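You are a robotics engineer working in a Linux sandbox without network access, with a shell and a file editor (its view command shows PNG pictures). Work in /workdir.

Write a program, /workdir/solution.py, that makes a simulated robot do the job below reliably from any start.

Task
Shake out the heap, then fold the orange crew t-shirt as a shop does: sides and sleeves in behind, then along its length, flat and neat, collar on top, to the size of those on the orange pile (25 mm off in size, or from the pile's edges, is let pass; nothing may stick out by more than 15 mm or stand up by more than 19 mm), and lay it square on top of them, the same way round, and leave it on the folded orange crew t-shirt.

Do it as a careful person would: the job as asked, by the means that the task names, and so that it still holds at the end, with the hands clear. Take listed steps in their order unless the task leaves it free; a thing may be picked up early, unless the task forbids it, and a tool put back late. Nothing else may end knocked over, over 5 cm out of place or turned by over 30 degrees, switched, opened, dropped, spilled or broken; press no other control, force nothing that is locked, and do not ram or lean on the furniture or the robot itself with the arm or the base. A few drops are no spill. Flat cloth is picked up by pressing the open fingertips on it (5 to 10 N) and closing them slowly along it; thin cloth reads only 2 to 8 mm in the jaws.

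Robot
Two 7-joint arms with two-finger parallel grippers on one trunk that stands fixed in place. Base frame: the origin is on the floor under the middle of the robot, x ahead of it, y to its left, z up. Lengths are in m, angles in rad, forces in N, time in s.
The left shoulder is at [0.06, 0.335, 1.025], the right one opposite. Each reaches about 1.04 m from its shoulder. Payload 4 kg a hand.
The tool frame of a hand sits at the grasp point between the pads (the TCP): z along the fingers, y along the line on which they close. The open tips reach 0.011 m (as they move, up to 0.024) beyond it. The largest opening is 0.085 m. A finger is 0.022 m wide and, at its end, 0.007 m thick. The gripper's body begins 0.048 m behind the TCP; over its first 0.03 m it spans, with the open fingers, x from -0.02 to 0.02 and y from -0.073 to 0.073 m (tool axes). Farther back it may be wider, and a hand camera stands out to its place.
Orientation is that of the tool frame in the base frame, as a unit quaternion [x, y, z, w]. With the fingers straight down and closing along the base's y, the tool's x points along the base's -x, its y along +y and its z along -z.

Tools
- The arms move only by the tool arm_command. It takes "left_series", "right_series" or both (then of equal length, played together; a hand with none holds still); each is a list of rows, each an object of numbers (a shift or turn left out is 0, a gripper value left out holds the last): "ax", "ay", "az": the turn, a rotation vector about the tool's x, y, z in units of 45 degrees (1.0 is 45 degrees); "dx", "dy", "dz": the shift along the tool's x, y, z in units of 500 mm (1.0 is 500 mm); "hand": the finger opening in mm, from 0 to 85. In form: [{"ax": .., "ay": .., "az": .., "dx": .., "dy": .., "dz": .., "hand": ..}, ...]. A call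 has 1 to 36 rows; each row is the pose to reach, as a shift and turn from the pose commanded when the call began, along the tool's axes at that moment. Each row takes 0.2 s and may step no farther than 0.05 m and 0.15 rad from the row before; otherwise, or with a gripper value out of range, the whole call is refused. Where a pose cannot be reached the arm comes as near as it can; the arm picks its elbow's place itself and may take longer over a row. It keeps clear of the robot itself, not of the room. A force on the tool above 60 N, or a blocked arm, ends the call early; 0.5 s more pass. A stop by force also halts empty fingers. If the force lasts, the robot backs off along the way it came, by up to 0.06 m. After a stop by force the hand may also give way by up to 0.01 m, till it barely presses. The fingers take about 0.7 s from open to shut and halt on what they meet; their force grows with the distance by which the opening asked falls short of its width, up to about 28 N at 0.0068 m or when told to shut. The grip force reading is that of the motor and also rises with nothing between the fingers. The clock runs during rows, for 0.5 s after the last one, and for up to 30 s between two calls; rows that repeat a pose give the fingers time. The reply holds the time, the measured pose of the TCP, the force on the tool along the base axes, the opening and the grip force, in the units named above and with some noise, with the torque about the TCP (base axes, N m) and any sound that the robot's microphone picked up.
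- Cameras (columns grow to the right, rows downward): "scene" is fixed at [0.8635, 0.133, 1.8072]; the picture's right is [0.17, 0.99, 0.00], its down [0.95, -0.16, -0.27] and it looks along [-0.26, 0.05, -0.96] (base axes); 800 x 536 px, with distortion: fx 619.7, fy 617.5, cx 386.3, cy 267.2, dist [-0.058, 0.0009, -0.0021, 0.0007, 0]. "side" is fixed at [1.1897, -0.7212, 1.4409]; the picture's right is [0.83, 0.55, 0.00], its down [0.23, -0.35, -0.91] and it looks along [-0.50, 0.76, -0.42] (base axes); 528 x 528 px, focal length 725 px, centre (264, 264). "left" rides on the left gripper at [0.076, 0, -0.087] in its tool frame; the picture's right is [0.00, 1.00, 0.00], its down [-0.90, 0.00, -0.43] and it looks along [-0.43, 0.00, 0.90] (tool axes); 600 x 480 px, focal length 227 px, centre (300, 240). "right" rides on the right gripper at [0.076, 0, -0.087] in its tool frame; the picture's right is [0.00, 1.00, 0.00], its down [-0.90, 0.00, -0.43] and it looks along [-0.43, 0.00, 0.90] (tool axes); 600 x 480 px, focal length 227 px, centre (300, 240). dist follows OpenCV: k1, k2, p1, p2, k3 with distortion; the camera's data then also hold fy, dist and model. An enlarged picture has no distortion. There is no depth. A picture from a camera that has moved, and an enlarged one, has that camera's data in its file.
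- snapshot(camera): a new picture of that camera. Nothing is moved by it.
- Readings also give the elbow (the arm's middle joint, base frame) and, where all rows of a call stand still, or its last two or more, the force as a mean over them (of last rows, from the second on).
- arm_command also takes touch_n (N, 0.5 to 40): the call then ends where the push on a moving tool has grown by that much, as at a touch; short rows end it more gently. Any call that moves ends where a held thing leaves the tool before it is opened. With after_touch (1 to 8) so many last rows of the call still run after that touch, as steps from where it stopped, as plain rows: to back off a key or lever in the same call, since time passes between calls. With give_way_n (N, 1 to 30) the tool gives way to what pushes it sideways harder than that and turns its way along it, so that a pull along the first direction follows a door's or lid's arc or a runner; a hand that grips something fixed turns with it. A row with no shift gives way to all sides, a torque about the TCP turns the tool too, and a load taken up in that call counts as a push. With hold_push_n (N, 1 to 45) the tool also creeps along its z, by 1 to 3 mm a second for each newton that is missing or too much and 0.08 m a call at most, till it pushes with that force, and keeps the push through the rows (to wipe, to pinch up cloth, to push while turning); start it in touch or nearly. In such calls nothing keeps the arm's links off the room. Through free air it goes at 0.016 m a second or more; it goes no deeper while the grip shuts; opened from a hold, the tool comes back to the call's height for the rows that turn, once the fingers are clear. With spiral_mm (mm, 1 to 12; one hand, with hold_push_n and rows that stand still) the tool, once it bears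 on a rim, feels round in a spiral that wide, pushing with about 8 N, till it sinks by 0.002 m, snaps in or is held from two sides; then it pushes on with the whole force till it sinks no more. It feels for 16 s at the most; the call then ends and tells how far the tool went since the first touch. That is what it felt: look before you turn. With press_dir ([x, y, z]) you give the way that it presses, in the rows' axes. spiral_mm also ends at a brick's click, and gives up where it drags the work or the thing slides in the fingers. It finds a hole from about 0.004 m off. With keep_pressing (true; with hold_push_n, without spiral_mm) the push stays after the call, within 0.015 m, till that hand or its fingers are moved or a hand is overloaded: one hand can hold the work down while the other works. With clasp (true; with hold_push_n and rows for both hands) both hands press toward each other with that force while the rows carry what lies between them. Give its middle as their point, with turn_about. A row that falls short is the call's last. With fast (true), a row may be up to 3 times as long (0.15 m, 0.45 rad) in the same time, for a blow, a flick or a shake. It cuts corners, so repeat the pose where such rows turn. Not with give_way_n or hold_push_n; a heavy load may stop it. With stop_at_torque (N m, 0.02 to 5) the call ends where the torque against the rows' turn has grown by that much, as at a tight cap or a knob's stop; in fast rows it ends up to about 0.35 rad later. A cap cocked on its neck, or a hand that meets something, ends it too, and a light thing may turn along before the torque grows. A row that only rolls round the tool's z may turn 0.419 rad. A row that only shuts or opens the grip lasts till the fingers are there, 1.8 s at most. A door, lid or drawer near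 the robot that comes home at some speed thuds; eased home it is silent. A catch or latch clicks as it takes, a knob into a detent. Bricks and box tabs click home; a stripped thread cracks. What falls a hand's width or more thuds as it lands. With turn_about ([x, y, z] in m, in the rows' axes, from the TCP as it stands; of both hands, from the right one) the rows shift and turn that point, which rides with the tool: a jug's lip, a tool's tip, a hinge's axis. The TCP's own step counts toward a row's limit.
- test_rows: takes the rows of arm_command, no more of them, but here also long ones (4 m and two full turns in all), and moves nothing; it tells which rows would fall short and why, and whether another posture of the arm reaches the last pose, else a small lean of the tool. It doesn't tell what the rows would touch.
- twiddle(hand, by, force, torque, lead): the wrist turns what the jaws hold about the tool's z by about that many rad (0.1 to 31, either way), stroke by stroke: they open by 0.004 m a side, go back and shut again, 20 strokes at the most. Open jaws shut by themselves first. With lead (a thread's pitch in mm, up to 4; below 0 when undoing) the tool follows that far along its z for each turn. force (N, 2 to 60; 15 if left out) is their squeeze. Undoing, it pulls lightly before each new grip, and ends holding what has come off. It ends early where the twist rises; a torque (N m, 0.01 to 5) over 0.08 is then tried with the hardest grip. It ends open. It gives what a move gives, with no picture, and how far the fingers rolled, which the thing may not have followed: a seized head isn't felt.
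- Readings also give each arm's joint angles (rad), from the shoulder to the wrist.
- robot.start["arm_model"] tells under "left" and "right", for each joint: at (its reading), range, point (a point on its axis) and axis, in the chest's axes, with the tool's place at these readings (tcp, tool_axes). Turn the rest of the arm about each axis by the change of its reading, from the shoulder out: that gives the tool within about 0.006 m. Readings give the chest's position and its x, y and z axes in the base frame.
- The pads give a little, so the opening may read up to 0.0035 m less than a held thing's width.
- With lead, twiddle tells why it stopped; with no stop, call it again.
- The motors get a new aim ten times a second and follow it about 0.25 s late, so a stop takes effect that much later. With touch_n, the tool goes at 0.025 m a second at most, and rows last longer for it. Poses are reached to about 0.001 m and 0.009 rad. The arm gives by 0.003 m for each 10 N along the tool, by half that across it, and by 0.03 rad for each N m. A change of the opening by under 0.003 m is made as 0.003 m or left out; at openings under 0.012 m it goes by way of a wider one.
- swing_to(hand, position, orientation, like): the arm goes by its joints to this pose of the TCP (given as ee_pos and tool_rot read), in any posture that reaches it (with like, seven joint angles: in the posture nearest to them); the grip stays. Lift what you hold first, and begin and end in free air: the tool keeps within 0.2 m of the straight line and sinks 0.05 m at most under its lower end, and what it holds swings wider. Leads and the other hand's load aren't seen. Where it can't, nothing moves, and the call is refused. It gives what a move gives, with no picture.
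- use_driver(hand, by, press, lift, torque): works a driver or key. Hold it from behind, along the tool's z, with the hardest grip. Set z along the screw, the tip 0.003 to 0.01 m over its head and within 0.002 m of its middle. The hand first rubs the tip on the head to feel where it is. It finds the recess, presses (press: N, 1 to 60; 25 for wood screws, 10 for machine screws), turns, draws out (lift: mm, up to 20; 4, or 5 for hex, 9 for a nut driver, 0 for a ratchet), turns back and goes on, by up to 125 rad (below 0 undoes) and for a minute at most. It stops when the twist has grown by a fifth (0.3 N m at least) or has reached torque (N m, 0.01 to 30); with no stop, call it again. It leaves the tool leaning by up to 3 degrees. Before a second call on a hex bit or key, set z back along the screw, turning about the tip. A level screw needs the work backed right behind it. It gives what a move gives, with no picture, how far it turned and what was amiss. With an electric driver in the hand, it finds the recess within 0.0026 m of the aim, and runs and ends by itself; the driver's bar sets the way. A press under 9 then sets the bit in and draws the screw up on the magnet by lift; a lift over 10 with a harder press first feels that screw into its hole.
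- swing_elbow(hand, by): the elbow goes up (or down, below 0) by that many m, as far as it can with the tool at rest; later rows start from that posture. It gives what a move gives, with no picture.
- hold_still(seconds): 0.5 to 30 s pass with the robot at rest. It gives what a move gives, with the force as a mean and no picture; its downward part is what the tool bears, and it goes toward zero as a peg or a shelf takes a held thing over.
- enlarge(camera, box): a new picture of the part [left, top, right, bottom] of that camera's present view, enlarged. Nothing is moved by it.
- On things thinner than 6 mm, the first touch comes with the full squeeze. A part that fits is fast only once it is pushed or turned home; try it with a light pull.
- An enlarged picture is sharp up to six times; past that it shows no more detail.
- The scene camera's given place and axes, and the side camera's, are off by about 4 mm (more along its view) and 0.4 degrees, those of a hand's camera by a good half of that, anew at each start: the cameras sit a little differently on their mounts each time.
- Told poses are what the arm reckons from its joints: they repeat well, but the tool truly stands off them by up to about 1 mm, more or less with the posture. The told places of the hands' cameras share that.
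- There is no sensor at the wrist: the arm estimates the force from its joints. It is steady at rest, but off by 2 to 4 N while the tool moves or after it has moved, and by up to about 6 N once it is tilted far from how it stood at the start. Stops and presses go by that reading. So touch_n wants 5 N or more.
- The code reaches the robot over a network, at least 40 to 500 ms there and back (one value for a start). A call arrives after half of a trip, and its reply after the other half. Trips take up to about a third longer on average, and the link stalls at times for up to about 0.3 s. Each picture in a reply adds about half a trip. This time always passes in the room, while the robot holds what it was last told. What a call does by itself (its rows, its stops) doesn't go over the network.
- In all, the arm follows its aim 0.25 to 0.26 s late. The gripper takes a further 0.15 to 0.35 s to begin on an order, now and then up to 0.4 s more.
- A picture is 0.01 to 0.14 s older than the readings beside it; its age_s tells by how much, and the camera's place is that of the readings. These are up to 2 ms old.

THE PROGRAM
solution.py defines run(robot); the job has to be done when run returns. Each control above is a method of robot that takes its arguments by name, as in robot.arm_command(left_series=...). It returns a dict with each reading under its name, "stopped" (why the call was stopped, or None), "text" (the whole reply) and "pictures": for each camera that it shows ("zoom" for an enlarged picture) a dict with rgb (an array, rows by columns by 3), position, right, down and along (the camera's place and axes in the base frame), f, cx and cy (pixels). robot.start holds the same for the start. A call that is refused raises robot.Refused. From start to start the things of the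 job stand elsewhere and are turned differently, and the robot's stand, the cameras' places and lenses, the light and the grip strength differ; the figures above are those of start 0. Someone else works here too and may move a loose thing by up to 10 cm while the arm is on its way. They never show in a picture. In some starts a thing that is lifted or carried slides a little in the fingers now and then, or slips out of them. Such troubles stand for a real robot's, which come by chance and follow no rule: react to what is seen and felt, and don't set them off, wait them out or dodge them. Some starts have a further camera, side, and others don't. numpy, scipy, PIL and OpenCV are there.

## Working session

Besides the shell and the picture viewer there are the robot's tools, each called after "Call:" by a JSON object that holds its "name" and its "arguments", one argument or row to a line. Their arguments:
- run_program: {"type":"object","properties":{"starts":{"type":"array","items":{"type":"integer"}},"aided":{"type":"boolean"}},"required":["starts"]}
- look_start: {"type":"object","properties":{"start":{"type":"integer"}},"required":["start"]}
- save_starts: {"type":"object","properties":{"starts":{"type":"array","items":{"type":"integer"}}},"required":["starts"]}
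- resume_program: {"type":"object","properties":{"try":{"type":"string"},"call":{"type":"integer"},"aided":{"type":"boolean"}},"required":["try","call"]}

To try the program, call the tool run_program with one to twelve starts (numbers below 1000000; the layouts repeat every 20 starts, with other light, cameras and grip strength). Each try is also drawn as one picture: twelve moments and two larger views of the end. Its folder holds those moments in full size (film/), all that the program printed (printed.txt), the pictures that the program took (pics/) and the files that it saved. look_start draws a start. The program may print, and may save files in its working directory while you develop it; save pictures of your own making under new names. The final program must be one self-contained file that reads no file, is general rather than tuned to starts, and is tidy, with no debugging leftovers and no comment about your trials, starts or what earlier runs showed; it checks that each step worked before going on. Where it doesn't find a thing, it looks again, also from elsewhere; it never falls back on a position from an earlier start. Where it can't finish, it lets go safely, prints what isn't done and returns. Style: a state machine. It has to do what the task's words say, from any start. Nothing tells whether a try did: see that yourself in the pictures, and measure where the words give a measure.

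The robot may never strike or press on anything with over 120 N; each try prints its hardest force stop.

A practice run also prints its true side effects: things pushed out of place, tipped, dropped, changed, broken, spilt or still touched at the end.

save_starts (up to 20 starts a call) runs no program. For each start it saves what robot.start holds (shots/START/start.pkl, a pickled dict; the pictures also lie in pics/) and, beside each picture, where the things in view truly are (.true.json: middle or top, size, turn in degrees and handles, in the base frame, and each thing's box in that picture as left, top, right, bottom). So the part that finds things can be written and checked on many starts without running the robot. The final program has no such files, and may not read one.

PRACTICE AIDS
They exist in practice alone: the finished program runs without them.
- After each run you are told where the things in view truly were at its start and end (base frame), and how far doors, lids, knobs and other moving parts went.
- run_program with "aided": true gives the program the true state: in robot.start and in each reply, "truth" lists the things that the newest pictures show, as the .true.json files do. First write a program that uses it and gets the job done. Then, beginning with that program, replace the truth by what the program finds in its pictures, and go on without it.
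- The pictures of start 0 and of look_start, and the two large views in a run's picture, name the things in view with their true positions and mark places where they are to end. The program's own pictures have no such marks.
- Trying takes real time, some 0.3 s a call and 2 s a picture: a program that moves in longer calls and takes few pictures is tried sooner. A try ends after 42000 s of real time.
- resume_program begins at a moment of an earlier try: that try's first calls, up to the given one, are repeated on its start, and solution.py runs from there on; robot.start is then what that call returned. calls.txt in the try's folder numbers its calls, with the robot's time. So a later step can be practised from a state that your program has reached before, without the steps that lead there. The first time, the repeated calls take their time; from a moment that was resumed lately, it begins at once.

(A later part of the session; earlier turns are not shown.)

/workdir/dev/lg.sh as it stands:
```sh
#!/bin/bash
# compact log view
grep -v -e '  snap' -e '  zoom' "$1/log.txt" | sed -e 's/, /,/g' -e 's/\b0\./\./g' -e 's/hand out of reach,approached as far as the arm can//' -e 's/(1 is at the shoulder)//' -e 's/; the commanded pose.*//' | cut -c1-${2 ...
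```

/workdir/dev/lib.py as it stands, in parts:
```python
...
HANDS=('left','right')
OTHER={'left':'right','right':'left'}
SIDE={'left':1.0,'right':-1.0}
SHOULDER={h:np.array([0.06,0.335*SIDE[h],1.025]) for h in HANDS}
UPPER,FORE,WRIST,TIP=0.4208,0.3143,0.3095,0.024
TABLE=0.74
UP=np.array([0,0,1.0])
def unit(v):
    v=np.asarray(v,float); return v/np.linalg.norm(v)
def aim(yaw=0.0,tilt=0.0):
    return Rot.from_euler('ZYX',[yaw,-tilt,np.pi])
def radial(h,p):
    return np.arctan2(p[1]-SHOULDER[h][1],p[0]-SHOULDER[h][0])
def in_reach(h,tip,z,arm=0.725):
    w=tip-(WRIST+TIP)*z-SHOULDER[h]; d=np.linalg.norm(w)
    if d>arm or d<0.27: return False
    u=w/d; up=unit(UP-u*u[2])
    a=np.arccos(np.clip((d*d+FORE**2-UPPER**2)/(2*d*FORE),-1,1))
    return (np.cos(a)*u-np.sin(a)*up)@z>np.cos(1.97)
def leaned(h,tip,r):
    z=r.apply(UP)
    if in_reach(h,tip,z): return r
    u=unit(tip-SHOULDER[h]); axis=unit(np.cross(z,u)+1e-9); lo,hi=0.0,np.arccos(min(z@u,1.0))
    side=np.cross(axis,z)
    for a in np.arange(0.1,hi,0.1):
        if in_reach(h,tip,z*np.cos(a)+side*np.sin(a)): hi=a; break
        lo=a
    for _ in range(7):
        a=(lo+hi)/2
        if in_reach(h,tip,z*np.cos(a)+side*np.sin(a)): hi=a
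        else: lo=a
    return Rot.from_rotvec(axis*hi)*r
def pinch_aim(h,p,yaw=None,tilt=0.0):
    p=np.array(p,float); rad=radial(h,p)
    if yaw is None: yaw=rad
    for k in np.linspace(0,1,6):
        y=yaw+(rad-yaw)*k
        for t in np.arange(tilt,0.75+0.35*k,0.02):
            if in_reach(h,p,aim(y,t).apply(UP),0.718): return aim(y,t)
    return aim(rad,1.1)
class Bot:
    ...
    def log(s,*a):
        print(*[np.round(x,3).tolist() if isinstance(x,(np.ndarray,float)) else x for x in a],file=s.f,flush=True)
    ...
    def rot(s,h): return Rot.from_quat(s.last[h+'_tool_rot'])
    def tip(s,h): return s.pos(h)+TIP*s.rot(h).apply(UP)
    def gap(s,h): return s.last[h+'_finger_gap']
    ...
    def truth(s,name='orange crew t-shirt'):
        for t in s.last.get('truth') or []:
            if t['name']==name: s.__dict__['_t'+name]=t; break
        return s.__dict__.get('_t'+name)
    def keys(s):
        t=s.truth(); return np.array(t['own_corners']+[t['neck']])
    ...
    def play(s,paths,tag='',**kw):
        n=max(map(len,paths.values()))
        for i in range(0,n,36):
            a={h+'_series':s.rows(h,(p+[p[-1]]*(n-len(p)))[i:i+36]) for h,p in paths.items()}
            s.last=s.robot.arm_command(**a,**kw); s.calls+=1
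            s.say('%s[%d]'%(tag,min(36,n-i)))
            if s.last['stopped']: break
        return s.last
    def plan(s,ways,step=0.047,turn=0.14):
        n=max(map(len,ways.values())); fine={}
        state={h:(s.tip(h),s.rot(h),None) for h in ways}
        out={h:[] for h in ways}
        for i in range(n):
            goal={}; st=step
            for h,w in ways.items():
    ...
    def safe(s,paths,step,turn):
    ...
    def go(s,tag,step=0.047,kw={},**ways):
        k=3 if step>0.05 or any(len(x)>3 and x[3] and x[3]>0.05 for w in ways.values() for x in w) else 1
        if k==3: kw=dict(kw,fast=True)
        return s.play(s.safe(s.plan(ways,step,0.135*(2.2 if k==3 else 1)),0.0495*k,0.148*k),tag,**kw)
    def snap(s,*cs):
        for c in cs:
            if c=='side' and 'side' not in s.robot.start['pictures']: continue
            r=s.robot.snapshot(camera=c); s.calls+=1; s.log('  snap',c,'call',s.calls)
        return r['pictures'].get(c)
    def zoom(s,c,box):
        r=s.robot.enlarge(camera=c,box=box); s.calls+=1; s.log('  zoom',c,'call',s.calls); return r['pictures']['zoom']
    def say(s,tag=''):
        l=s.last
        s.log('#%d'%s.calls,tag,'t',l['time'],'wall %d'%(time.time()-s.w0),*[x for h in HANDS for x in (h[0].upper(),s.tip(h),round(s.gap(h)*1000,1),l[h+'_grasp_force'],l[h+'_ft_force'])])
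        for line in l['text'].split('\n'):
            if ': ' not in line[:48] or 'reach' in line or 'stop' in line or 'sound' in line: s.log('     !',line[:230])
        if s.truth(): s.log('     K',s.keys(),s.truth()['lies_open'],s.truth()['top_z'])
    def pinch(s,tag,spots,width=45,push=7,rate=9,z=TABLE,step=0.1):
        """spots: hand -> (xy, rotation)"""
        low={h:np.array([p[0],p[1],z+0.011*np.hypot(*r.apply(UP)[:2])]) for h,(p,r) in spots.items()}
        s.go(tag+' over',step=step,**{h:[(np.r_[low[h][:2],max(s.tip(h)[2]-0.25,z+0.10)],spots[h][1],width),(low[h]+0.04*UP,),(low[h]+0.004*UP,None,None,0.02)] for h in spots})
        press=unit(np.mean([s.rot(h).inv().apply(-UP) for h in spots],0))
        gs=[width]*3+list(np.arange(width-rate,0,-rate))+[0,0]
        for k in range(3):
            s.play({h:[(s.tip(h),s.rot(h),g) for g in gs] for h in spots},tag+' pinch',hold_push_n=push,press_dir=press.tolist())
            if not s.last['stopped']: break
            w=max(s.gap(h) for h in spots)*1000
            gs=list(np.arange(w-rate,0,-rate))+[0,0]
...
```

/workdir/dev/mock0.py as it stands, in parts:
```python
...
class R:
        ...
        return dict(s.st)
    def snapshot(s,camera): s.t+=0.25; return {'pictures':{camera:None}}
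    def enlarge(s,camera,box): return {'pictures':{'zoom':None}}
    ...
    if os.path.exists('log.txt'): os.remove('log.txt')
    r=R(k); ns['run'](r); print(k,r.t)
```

View /workdir/view/a.png

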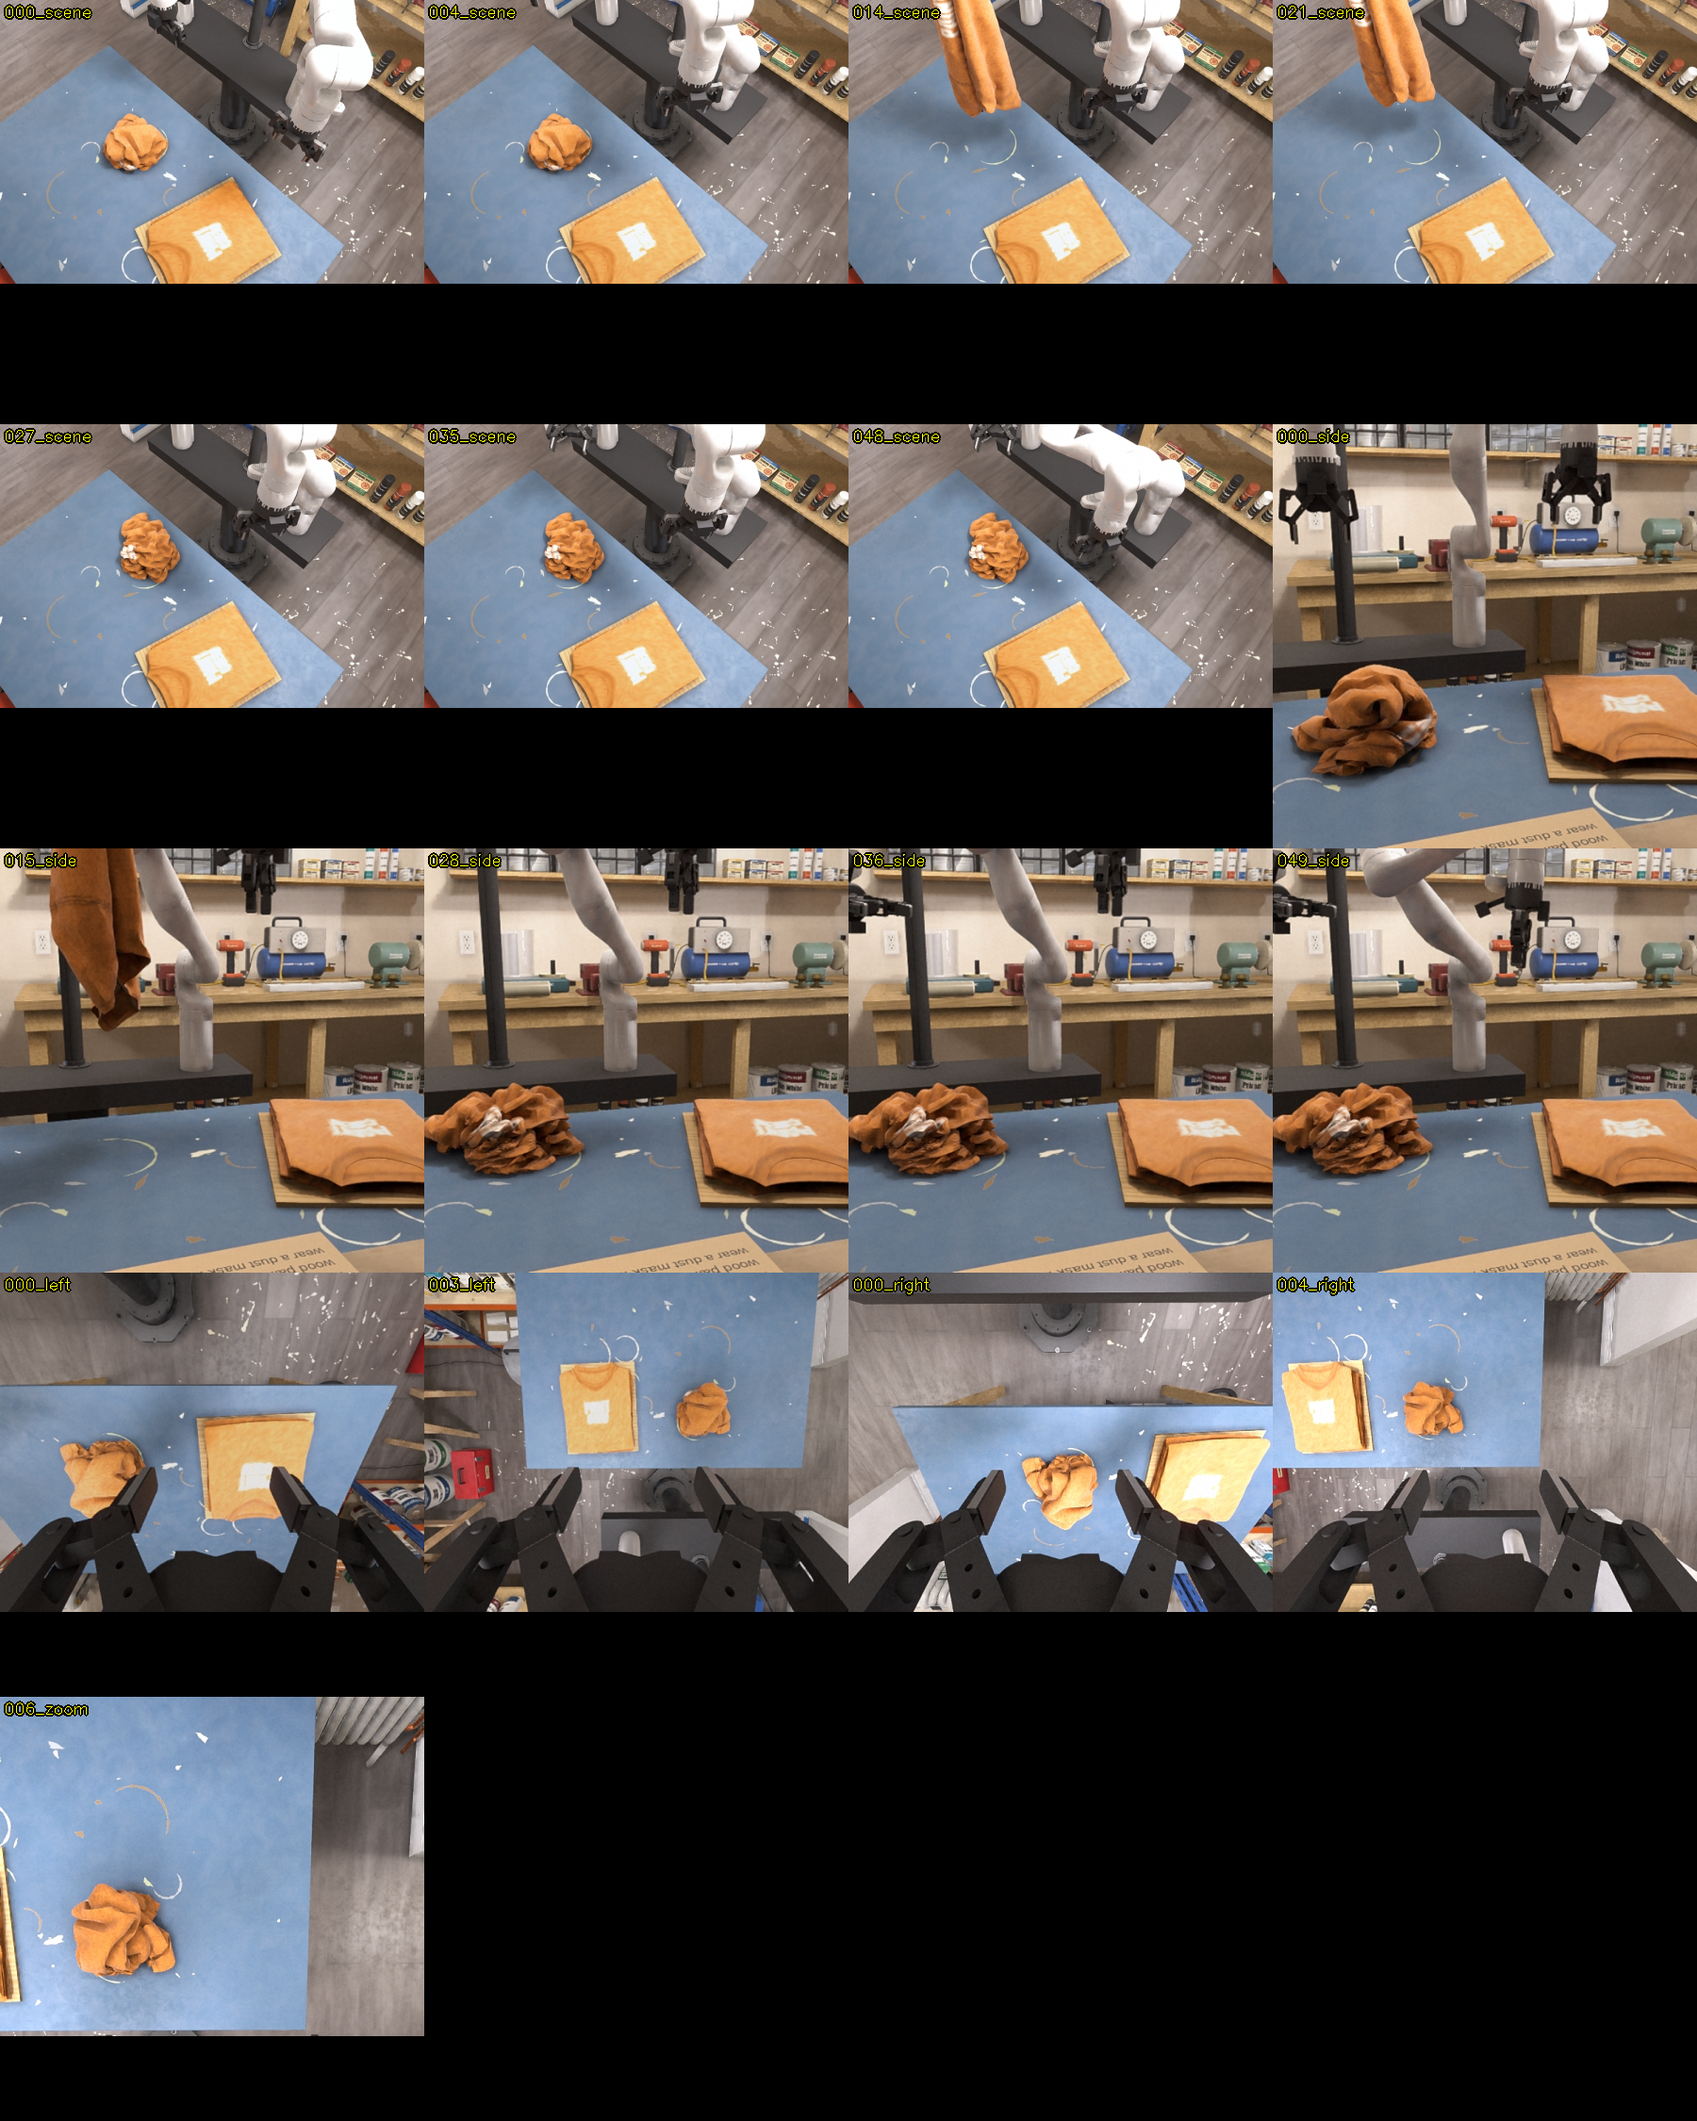

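```bash
cd /workdir
python3 - <<'E'
s=open('dev/lib.py').read()
s=s.replace("""    z=r.apply(UP)
    if in_reach(h,tip,z): return r""","""    z=r.apply(UP); arm=np.interp(tip[2],[0.82,1.1],[0.725,0.69])
    if in_reach(h,tip,z,arm): return r""")
s=s.replace("if in_reach(h,tip,z*np.cos(a)+side*np.sin(a)):","if in_reach(h,tip,z*np.cos(a)+side*np.sin(a),arm):")
s=s.replace("""            if s.last['stopped']: break
        return s.last
    def plan""","""            if s.last['stopped']:
                if 'passed its limit' in s.last['stopped'] or 'blocked' in s.last['stopped']: raise RuntimeError('hard stop')
                break
            if 'hold_push_n' not in kw:
                for h,p in paths.items():
                    if np.linalg.norm(s.tip(h)-p[min(i+35,len(p)-1)][0])>0.025: raise RuntimeError('short '+h)
        return s.last
    def plan""")
s=s.replace("if ': ' not in line[:48] or 'reach' in line or 'stop' in line or 'sound' in line:","if 'joints allow' not in line and (': ' not in line[:48] or 'reach' in line or 'stop' in line or 'sound' in line):")
s=s.replace("        if s.truth(): s.log('     K'","        s.log('     J',np.round(l['left_joint angles'],1),np.round(l['right_joint angles'],1))\n        if s.truth(): s.log('     K'")
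i=s.index("    def pinch(")
s=s[:i]+'''    def pinch(s,tag,spots,width=45,push=7,style=0,z=None,step=0.1):
        """spots: hand -> (xy, rotation)"""
        z=TABLE if z is None else z
        low={h:np.array([p[0],p[1],z+0.011*np.hypot(*r.apply(UP)[:2])]) for h,(p,r) in spots.items()}
        s.go(tag+' over',step=step,**{h:[(np.r_[low[h][:2],max(s.tip(h)[2]-0.35,z+0.08)],spots[h][1],width),(low[h]+0.03*UP,),(low[h]+0.003*UP,None,None,0.016)] for h in spots})
        press=unit(np.mean([s.rot(h).inv().apply(-UP) for h in spots],0))
        if style==0: gs=[width]*2+list(np.arange(width-10,13,-10))+[0]
        elif style==1: gs=[width]*2+[0]
        else: gs=[width]*2+list(np.arange(width-10,13,-10))+[0]*3
        for k in range(3):
            wig=0.0007 if style==2 else 0
            s.play({h:[(s.tip(h)+wig*(i%2)*s.rot(h).apply([0,1,0]),s.rot(h),g) for i,g in enumerate(gs)] for h in spots},tag+' pinch',**({} if DRY else dict(hold_push_n=push,press_dir=press.tolist())))
            if not s.last['stopped']: break
            w=max(s.gap(h) for h in spots)*1000
            gs=list(np.arange(w-10,13,-10))+[0]
DRY=False
LOOK={'left':[0.49,0.14,1.29],'right':[0.49,-0.2,1.29]}
def ready(b):
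    for h in ('right','left'):
        r=aim(0,0.35); p=np.array(LOOK[h])-TIP*r.apply(UP)
        b.last=b.robot.swing_to(hand=h,position=p.tolist(),orientation=r.as_quat().tolist(),like=[-SIDE[h]*radial(h,p),0.1,0,1.0,0,1.65,0]); b.calls+=1; b.say('swing')
def look(b,hands=HANDS,first=None):
    b.go('look',step=0.13,**{h:(first[h] if first else [])+[(LOOK[h],aim(0,0.35),85)] for h in hands})
    b.snap(*hands)
def shake(b,hands,kind,n=2):
    if not kind: return
    paths={}
    for h in hands:
        p,r=b.tip(h),b.rot(h); paths[h]=[]
        for k in [0.5,1,0.5,0]*n+[0]:
            if kind=='v':
                q=Rot.from_rotvec([0,0.26*k,0]); paths[h].append((SHOULDER[h]+q.apply(p-SHOULDER[h]),q*r,None))
            else: paths[h].append((p+k*np.array([-0.16,0,-0.03]),r,None))
    b.play(b.safe(paths,0.149,0.44),'shake',fast=True)
'''
open('dev/lib.py','w').write(s)
E
cat > dev/e4.py <<'E'
VAR={ # first, shake, width, push, style, lay1, lay2, side, half
620:('corner','v',45,7,0,'slow','edge','S','hem'),554:('corner','h',35,7,2,'fling','edge','T','collar'),
544:('corner','',45,9,1,'slow','away','S','collar'),669:('corner','v',55,7,2,'fling','away','T','hem'),
588:('corner','h',45,9,2,'fling','edge','S','collar'),540:('corner','',35,6,0,'slow','edge','T','hem'),
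610:('top','v',45,7,2,'slow','fling','S','hem'),597:('top','h',45,7,1,'fling','edge','S','hem'),
595:('corner','v',35,9,1,'fling','fling','S','hem'),568:('corner','v',55,9,0,'slow','edge','S','collar'),
683:('corner','h',45,5,2,'slow','away','S','hem'),646:('top','',45,7,0,'fling','edge','T','collar')}
def jig(b,h,gs):
    return [(b.tip(h)+0.001*(i%2)*UP,None,g) for i,g in enumerate(gs)]
def regrasp(b,h):
    o=OTHER[h]; s=SIDE[h]; K=b.keys(); x,y,z=b.tip(h)
    if DRY: K[:4]=[x,y,z-0.6]
    i=int(np.argmin(K[:4,2])); b.log('lowest',i,'L',z-K[i,2])
    if K[i,2]<0.76: raise RuntimeError('not hanging')
    b.snap(o)
    g=K[i]+0.03*UP; r=aim(radial(o,g),1.2); z=r.apply(UP)
    b.go('pre',step=0.1,**{o:[(g-0.17*z,r,85)]}); b.snap(o,'side')
    if not DRY: g=b.keys()[i]+0.03*UP
    b.go('in',**{o:[(g+0.03*z,r),(g+0.031*z,None,0),(g+0.03*z,),(g+0.031*z,),(g+0.03*z,)]})
    return b.tip(h)[2]-K[i,2]
WATCH={'left':([0.62,0.42,1.05],aim(-1.5,1.35),85),'right':([0.62,-0.52,1.05],aim(1.5,1.35),85)}
HANG={'left':[0.55,-0.02,1.66],'right':[0.55,-0.08,1.66]}
def run(robot):
    b=Bot(robot); b.say('start')
    v=VAR[round(robot.start['pictures']['scene']['f'])]; b.log(*v)
    try: body(b,*v)
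    except Exception as e:
        import traceback; b.log(traceback.format_exc()); print('error',e)
        b.snap('scene','side','left','right')
def body(b,first,sh,width,push,style,lay1,lay2,side,half):
    ready(b); b.snap('left','right')
    t=b.truth(); c=np.array(t['centre'])
    b.go('park',step=0.13,left=[WATCH['left']],right=[([c[0],c[1],0.98],aim(0.4,0.1))])
    if first=='top':
        g=np.array([c[0],c[1],t['top_z']-0.06+0.15*DRY])
        b.go('heap',right=[(g,),(g+0.001*UP,None,0),(g,),(g+0.001*UP,),(g,)])
    else:
        i=int(np.argmax(np.linalg.norm((b.keys()[:4]-c)[:,:2],axis=1))); k=b.keys()[i]; p=k[:2]+0.012*unit((c-k)[:2])
        b.pinch('corner',{'right':(p,pinch_aim('right',[*p,TABLE]))},45,7,style)
    b.go('lift',step=0.12,right=[(b.tip('right')+0.08*UP,None,None,0.04),(np.array(HANG['right'])-(0.3*UP if first=='top' and not DRY else 0),aim(0.5,1.3))])
    shake(b,['right'],sh,1)
    L=regrasp(b,'right')
    if first=='top':
        b.go('swap',step=0.12,left=[([0.58,0.1,1.2],aim(-0.4,0.9)),(None,),(None,),([0.56,0.05,1.4],),(HANG['left'],aim(-0.5,1.3))],
             right=[([0.58,-0.2,1.25],aim(0.2,0.8)),([0.58,-0.2,1.251],None,85),([0.58,-0.2,1.25],),([0.5,-0.45,1.15],),WATCH['right']])
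        shake(b,['left'],sh,1)
        L=regrasp(b,'left')
    d=min(0.92*L,0.72)/2; yc=-0.13
    b.go('both',step=0.1,**{h:[([0.62,yc+SIDE[h]*d*0.6,0.5*(b.tip(h)[2]+1.3)],aim(0,1.0)),([0.66,yc+SIDE[h]*d,1.32],aim(0,0.9))] for h in HANDS})
    b.snap('scene','side')
    shake(b,HANDS,sh,1)
    lay(b,yc,d,0.48,lay1)
    t=b.truth(); K=b.keys()
    if DRY: K[:2]=[[0.45,0.2,0.92],[0.8,-0.05,0.92]]
    il=int(K[1,1]>K[0,1]); idx={'left':il,'right':1-il}
    if K[:2,2].min()<0.735 or np.linalg.norm(K[0]-K[1])<0.15: raise RuntimeError('hem corners not to be had')
    sp={}
    for h in HANDS:
        k=K[idx[h]]; p=k[:2]+0.012*unit((K[1-idx[h]]-k)[:2])+0.012*unit((np.array(t['centre'])-k)[:2]); sp[h]=(p,pinch_aim(h,[*p,TABLE],0.0))
    b.pinch('hem',sp,width,push,style); b.snap('left','right')
    d=np.clip(np.linalg.norm(b.tip('left')-b.tip('right'))/2-0.01,0.19,0.21); yc=-0.13
    b.go('hem up',step=0.12,**{h:[(b.tip(h)+0.08*UP,None,None,0.04),([0.62,yc+SIDE[h]*d,1.5],aim(0,1.1))] for h in HANDS})
    b.snap('scene')
    if not DRY and b.keys()[:2,2].min()<1.3: raise RuntimeError('hem not held')
    b.go('taut',step=0.005,kw=dict(touch_n=5),**{h:[([0.62,yc+SIDE[h]*(d+0.01 if DRY else 0.26),1.5],)] for h in HANDS})
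    d=np.linalg.norm(b.tip('left')-b.tip('right'))/2-0.008; b.log('half',d)
    b.go('ease',**{h:[([0.62,yc+SIDE[h]*d,1.5],)] for h in HANDS})
    shake(b,HANDS,sh or 'v')
    b.snap('scene','side')
    lay(b,yc,d,0.66,lay2)
    b.zoom('right',[150,20,450,290])
    K=b.keys()
    if DRY:
        K=np.array([[0.99,0.11,0],[0.99,-0.37,0],[0.49,-0.45,0],[0.49,0.19,0],[0.37,-0.13,0]])
        if lay2=='fling': K[:,0]=1.42-K[:,0]
    K=K[:,:2]; o=(K[0]+K[1])/2; u=unit(K[4]-o); v=np.array([-u[1],u[0]]); v=v*np.sign(v[1]); L=(K[4]-o)@u
    b.log('frame',o,u,'L',L,'keys',np.c_[(K-o)@u,(K-o)@v])
    uv=np.c_[(K-o)@u,(K-o)@v]
    hem={h:uv[:2][np.argmax(SIDE[h]*uv[:2,1])]+[0.02,-SIDE[h]*0.015] for h in HANDS}
    slv={h:uv[2:4][np.argmax(SIDE[h]*uv[2:4,1])]+[-0.025,-SIDE[h]*0.02] for h in HANDS}
    W=lambda q:o+q[0]*u+q[1]*v
    def fold(tag,jobs,z=None,land=0.012,high=0.7,yaw=0.0,width=width):
        jobs={h:j for h,j in jobs.items() if np.linalg.norm(j[0]-SHOULDER[h][:2])<1.01 and np.linalg.norm(j[1]-SHOULDER[h][:2])<1.02}
        if not jobs: return
        b.pinch(tag,{h:(j[0],pinch_aim(h,[*j[0],TABLE],yaw if np.isscalar(yaw) else yaw[h])) for h,j in jobs.items()},width,push,style,z)
        b.snap(*jobs)
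        ways={}
        for h,(p,q) in jobs.items():
            R=np.linalg.norm(q-p)/2
            ways[h]=[([*(p+(q-p)*(1-np.cos(a))/2),TABLE+land*a/np.pi+0.006+high*R*np.sin(a)],None,None,0.04) for a in np.linspace(0,np.pi,9)[1:]]
        b.go(tag+' arc',**ways); b.snap('scene','side',*jobs)
        b.go(tag+' off',**{h:jig(b,h,[35,35,35])+[(b.tip(h)+0.09*UP,)] for h in jobs}); b.snap('scene')
    mir=lambda q,h:(W(q),W([q[0],SIDE[h]*0.286-q[1]]))
    if side=='S':
        for h in HANDS: fold('side',{h:mir(hem[h],h),OTHER[h]:mir(slv[OTHER[h]],OTHER[h])})
    else:
        for h in HANDS:
            far,near=(hem,slv) if u[0]<0 else (slv,hem)
            b.go('clear',step=0.12,**{g:[([0.55,-0.13+SIDE[g]*0.25,0.95],aim(0,0.3))] for g in HANDS})
            fold('side',{h:mir(far[h],h),OTHER[h]:mir(near[h],h)})
    look(b); b.snap('scene','side'); b.zoom('right',[150,20,450,290])
    f=L-0.36
    if half=='hem': fold('half',{h:(W([0.02,SIDE[h]*0.115]),W([2*f-0.02,SIDE[h]*0.115])) for h in HANDS},TABLE+0.004,0.03)
    else:
        a=min(L-0.05,(o[0]-0.425)/max(-u[0],0.1))
        fold('half',{h:(W([a,SIDE[h]*0.115]),W([2*f-a,SIDE[h]*0.115])) for h in HANDS},TABLE+0.006,0.03)
    look(b); b.snap('scene','side'); b.zoom('right',[150,20,450,290])
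def lay(b,yc,d,L,kind):
    def at(x,z,t,st=None): return {h:([x,yc+SIDE[h]*d,max(TABLE+z-(0.17 if DRY and z>0.3 else 0),TABLE+0.02)],aim(0,t),None,st) for h in HANDS}
    if kind=='fling': seq=[at(0.45,L+0.08,1.0,0.07),at(0.85,L+0.02,1.2,0.145),at(0.82,0.3,0.9,0.145),at(0.62,0.1,0.5,0.1),at(0.43,0.025,0.3,0.06)]
    elif kind=='slow': seq=[at(0.92,L+0.05,1.2,0.08),at(0.92,L-0.03,1.2,0.05),at(0.43,0.025,0.3,0.06)]
    elif kind=='away': seq=[at(0.41,L+0.06,0.9,0.08),at(0.43,L-0.02,0.9,0.05),at(0.99,0.025,0.9,0.06)]
    else: seq=[at(0.34,L+0.06,0.8,0.08),at(0.36,0.35,0.1,0.1),at(0.5,0.12,0.1,0.07),at(0.9,0.06,0.6,0.06),at(0.99,0.025,0.9,0.04)]
    b.go('lay',**{h:[q[h] for q in seq] for h in HANDS})
    b.snap('scene','left')
    b.go('let go',**{h:jig(b,h,[45,45,45])+[(b.tip(h)+[-0.02,0,0.08],)] for h in HANDS})
    look(b); b.snap('scene','side')
E
(cat dev/lib.py dev/e4.py; echo "DRY=True; TABLE=0.91") > solution.py
python3 - <<'E'
s=open('/workdir/dev/mock0.py').read()
s=s.replace("    def snapshot","""    def swing_to(s,hand,position,orientation,like):
        s.st[hand+'_ee_pos']=position; s.st[hand+'_tool_rot']=orientation; s.st['text']='a: b'; return dict(s.st)
    def snapshot""").replace("ns['run'](r); print(k,r.t)","ns['run'](r); print(k,round(r.t))")
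open('/workdir/dev/mock0.py','w').write(s)
E
python3 dev/mock0.py 1 2 4 6 7 8 9 11 12 13 15 0 | uniq -c
```

```text
      1 1 95
      1 2 83
      1 4 95
      1 6 93
      1 7 89
      1 8 100
      1 9 97
      1 11 86
      1 12 91
      1 13 91
      1 15 98
      1 0 90
```

Call:
{"name": "run_program", "arguments": {
  "starts": [0,1,4,8],
  "aided": true
}}

```text
start 0: the program ran to its end; ended at 63 s after 32 calls; force stops 0; side effects: none; picture: runs/005_start0/film.png
truly, at the start (base frame, m): orange pile top [0.72, 0.431, 0.785], turned -76.0 degrees; orange crew t-shirt middle [0.644, 0.025, 0.781], its own corners (two of the hem, then the upper outer ends) [[0.549, 0.012, 0.749], [0.652, 0.047, 0.741], [0.558, -0.082, 0.748], [0.569, 0.089, 0.741]], the middle of its top edge [0.75, -0.01, 0.744], 12% lying open; folded orange crew t-shirt middle [0.718, 0.436, 0.778], turned -75.0 degrees; folded orange crew t-shirt middle [0.723, 0.432, 0.758], turned -78.0 degrees; shirt board middle [0.72, 0.431, 0.744], turned -76.0 degrees
truly, at the end (base frame, m): orange pile top [0.72, 0.431, 0.785], turned -76.0 degrees; orange crew t-shirt middle [0.644, 0.025, 0.781], its own corners (two of the hem, then the upper outer ends) [[0.549, 0.012, 0.749], [0.652, 0.047, 0.741], [0.558, -0.082, 0.748], [0.569, 0.089, 0.741]], the middle of its top edge [0.75, -0.01, 0.744], 12% lying open
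error short left

start 1: the program ran to its end; ended at 60 s after 32 calls; force stops 0; side effects: none; picture: runs/005_start1/film.png
truly, at the start (base frame, m): orange pile top [0.661, 0.387, 0.785], turned -90.0 degrees; orange crew t-shirt middle [0.656, -0.005, 0.781], its own corners (two of the hem, then the upper outer ends) [[0.751, 0.007, 0.749], [0.648, -0.027, 0.741], [0.742, 0.102, 0.748], [0.731, -0.07, 0.741]], the middle of its top edge [0.55, 0.029, 0.744], 12% lying open; folded orange crew t-shirt middle [0.661, 0.393, 0.778], turned -89.0 degrees; folded orange crew t-shirt middle [0.667, 0.386, 0.758], turned -91.0 degrees; shirt board middle [0.661, 0.387, 0.744], turned -90.0 degrees
truly, at the end (base frame, m): orange pile top [0.661, 0.387, 0.785], turned -90.0 degrees; orange crew t-shirt middle [0.656, -0.005, 0.781], its own corners (two of the hem, then the upper outer ends) [[0.751, 0.007, 0.749], [0.648, -0.027, 0.741], [0.742, 0.102, 0.748], [0.731, -0.07, 0.741]], the middle of its top edge [0.55, 0.029, 0.744], 12% lying open
error short left

start 4: the program ran to its end; ended at 61 s after 32 calls; force stops 0; side effects: none; picture: runs/005_start4/film.png
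truly, at the start (base frame, m): orange pile top [0.713, 0.45, 0.785], turned -86.0 degrees; orange crew t-shirt middle [0.656, -0.005, 0.781], its own corners (two of the hem, then the upper outer ends) [[0.751, 0.007, 0.749], [0.648, -0.027, 0.741], [0.742, 0.102, 0.748], [0.731, -0.07, 0.741]], the middle of its top edge [0.55, 0.029, 0.744], 12% lying open; folded orange crew t-shirt middle [0.712, 0.456, 0.778], turned -85.0 degrees; folded orange crew t-shirt middle [0.717, 0.453, 0.758], turned -88.0 degrees; shirt board middle [0.713, 0.45, 0.744], turned -86.0 degrees
truly, at the end (base frame, m): orange pile top [0.713, 0.45, 0.785], turned -86.0 degrees; orange crew t-shirt middle [0.656, -0.005, 0.781], its own corners (two of the hem, then the upper outer ends) [[0.751, 0.007, 0.749], [0.648, -0.027, 0.741], [0.742, 0.102, 0.748], [0.731, -0.07, 0.741]], the middle of its top edge [0.55, 0.029, 0.744], 12% lying open
error short left

start 8: the program ran to its end; ended at 56 s after 21 calls; force stops 0; side effects: none; picture: runs/005_start8/film.png
truly, at the start (base frame, m): orange pile top [0.673, 0.426, 0.785], turned -75.0 degrees; orange crew t-shirt middle [0.644, 0.025, 0.781], its own corners (two of the hem, then the upper outer ends) [[0.549, 0.012, 0.749], [0.652, 0.047, 0.741], [0.558, -0.082, 0.748], [0.569, 0.089, 0.741]], the middle of its top edge [0.75, -0.01, 0.744], 12% lying open; folded orange crew t-shirt middle [0.671, 0.432, 0.778], turned -74.0 degrees; folded orange crew t-shirt middle [0.675, 0.426, 0.758], turned -77.0 degrees; shirt board middle [0.673, 0.426, 0.744], turned -75.0 degrees
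truly, at the end (base frame, m): orange pile top [0.673, 0.426, 0.785], turned -75.0 degrees; orange crew t-shirt middle [0.644, 0.025, 0.781], its own corners (two of the hem, then the upper outer ends) [[0.549, 0.012, 0.749], [0.652, 0.047, 0.741], [0.558, -0.082, 0.748], [0.569, 0.089, 0.741]], the middle of its top edge [0.75, -0.01, 0.744], 12% lying open
error short right
```

```bash
cd /workdir; ls runs; for d in runs/005*; do echo $d $(grep '^#' $d/log.txt | tail -1 | cut -c1-50); grep '   !' $d/log.txt | cut -c1-200; done; dev/lg.sh runs/005_start8 | grep -v '   K' | sed -E 's/ [0-9.]+ [0-9.]+ \[[^]]*\]( R|$)/\1/g; s/wall [0-9]+//' | paste -sd' ' | sed 's/#/\n#/g; s/  */ /g'
```

```text
002_start0
003_start1
003_start2
003_start3
003_start4
003_start7
003_start8
004_start0
004_start1
004_start11
004_start12
004_start13
004_start15
004_start2
004_start4
004_start6
004_start7
004_start8
004_start9
005_start0
005_start1
005_start4
005_start8
runs/005_start0 #28 hem over[8] t 61.4 wall 213 L [0.479, 0.161, 1
     ! left hand out of reach, approached as far as the arm can: row 3 (row 3: joint 3, 5 at its end (1 is at the shoulder); short by 0.048 m and 0.07 rad)
runs/005_start1 #28 hem over[8] t 59.1 wall 188 L [0.48, 0.158, 1.
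     ! left hand out of reach, approached as far as the arm can: row 3 (row 3: joint 3, 5 at its end (1 is at the shoulder); short by 0.06 m and 0.07 rad)
runs/005_start4 #28 hem over[8] t 59.5 wall 187 L [0.48, 0.157, 1.
     ! left hand out of reach, approached as far as the arm can: row 3 (row 3: joint 3, 5 at its end (1 is at the shoulder); short by 0.06 m and 0.07 rad)
runs/005_start8 #17 pre[11] t 54.2 wall 153 L [0.55, -0.02, 1.66]
     ! right hand out of reach, approached as far as the arm can: row 7 (row 7: joint 4 at its end (1 is at the shoulder); short by 0.026 m and 0.262 rad)

#0 start t .0 L [.441,.425,1.091] R [.372,-.057,1.103] J [.6,.3,1.1,1.5,-.2,1.6,-2.6] [.7,.2,-.0,1.3,.0,1.6,2.4] top v 45 7 2 slow fling S hem 
#1 swing t 8.8 L [.441,.425,1.091] R [.49,-.2,1.29] J [.6,.3,1.1,1.5,-.2,1.6,-2.6] [.6,.2,.2,.9,.1,1.8,-.3] 
#2 swing t 16.1 L [.49,.14,1.29] R [.49,-.2,1.29] J [.6,.2,.1,.7,.1,1.8,-.4] [.6,.2,.2,.9,.1,1.8,-.3] 
#5 park[6] t 21.5 L [.621,.421,1.051] R [.644,.025,.98] J [-.7,1.1,-.1,.9,-1.1,1.9,2.1] [.6,.9,.1,.6,-.1,1.5,-.1] 
#6 heap[5] t 23.4 L [.621,.42,1.051] R [.644,.024,.962] J [-.7,1.1,-.1,.9,-1.1,1.9,2.1] [.6,.9,.1,.7,-.1,1.5,-.1] 
#7 lift[8] t 25.9 L [.621,.42,1.051] R [.547,-.08,1.661] J [-.7,1.1,-.1,.9,-1.1,1.9,2.1] [.5,.0,.1,.7,-.1,.9,.0] 
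#8 shake[5] t 27.9 L [.621,.42,1.051] R [.549,-.078,1.659] J [-.7,1.1,-.1,.9,-1.1,1.9,2.1] [.5,.0,.1,.7,-.1,.9,.0] lowest 0 L .6 
#10 pre[5] t 32.1 L [.429,.024,1.151] R [.549,-.078,1.66] J [-.4,-.4,-.7,2.3,-1.9,.5,1.9] [.5,.0,.1,.7,-.1,.9,.1] 
#13 in[9] t 37.2 L [.569,-.096,1.078] R [.549,-.078,1.66] J [-1.7,-.6,-1.9,2.0,-2.3,.7,2.0] [.5,.0,.1,.7,-.1,.9,.1] 
#14 swap[14] t 44.8 L [.549,-.02,1.66] R [.619,-.521,1.052] J [-1.6,-.3,-1.4,.7,-1.0,.9,.3] [2.0,-1.3,1.9,.8,-.2,1.7,1.7] 
#15 shake[5] t 46.9 L [.55,-.02,1.66] R [.619,-.521,1.052] J [-1.6,-.3,-1.4,.7,-1.0,.9,.3] [2.0,-1.3,1.9,.8,-.2,1.7,1.7] lowest 0 L .6 
#17 pre[11] t 54.2 L [.55,-.02,1.66] R [.448,-.172,1.135] ! right : row 7 (row 7: joint 4 at its end ; short by .026 m and .262 rad) J [-1.6,-.3,-1.4,.7,-1.0,.9,.3] [1.7,-1.0,.8,2.5,-1.3,-.6,1.8] Traceback (most recent call last): File "solution.py",line 195,in run try: body(b,*v) ~~~~^^^^^^ File "solution.py",line 216,in body L=regrasp(b,'left') File "solution.py",line 186,in regrasp b.go('pre',step=.1,**{o:[(g-.17*z,r,85)]}); b.snap(o,'side') ~~~~^^^^^^^^^^^^^^^^^^^^^^^^^^^^^^^^^^^^^^^^ File "solution.py",line 121,in go return s.play(s.safe(s.plan(ways,step,.135*(2.2 if k==3 else 1)),.0495*k,.148*k),tag,**kw) ~~~~~~^^^^^^^^^^^^^^^^^^^^^^^^^^^^^^^^^^^^^^^^^^^^^^^^^^^^^^^^^^^^^^^^^^^^^^^^^^^^^^^^ File "solution.py",line 78,in play if np.linalg.norm(s.tip(h)-p[min(i+35,len(p)-1)][0])>.025: raise RuntimeError('short '+h) ^^^^^^^^^^^^^^^^^^^^^^^^^^^^^^ RuntimeError: short right 
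```

```bash
cd /workdir; ls; wc -l dev/*.py
```

```text
dev
pics
runs
shots
solution.py
start0
view
   51 dev/base.py
   27 dev/cam.py
   12 dev/e1.py
   26 dev/e2.py
   80 dev/e3.py
  117 dev/e4.py
  169 dev/lib.py
   38 dev/mock0.py
   18 dev/montage.py
  538 total
```

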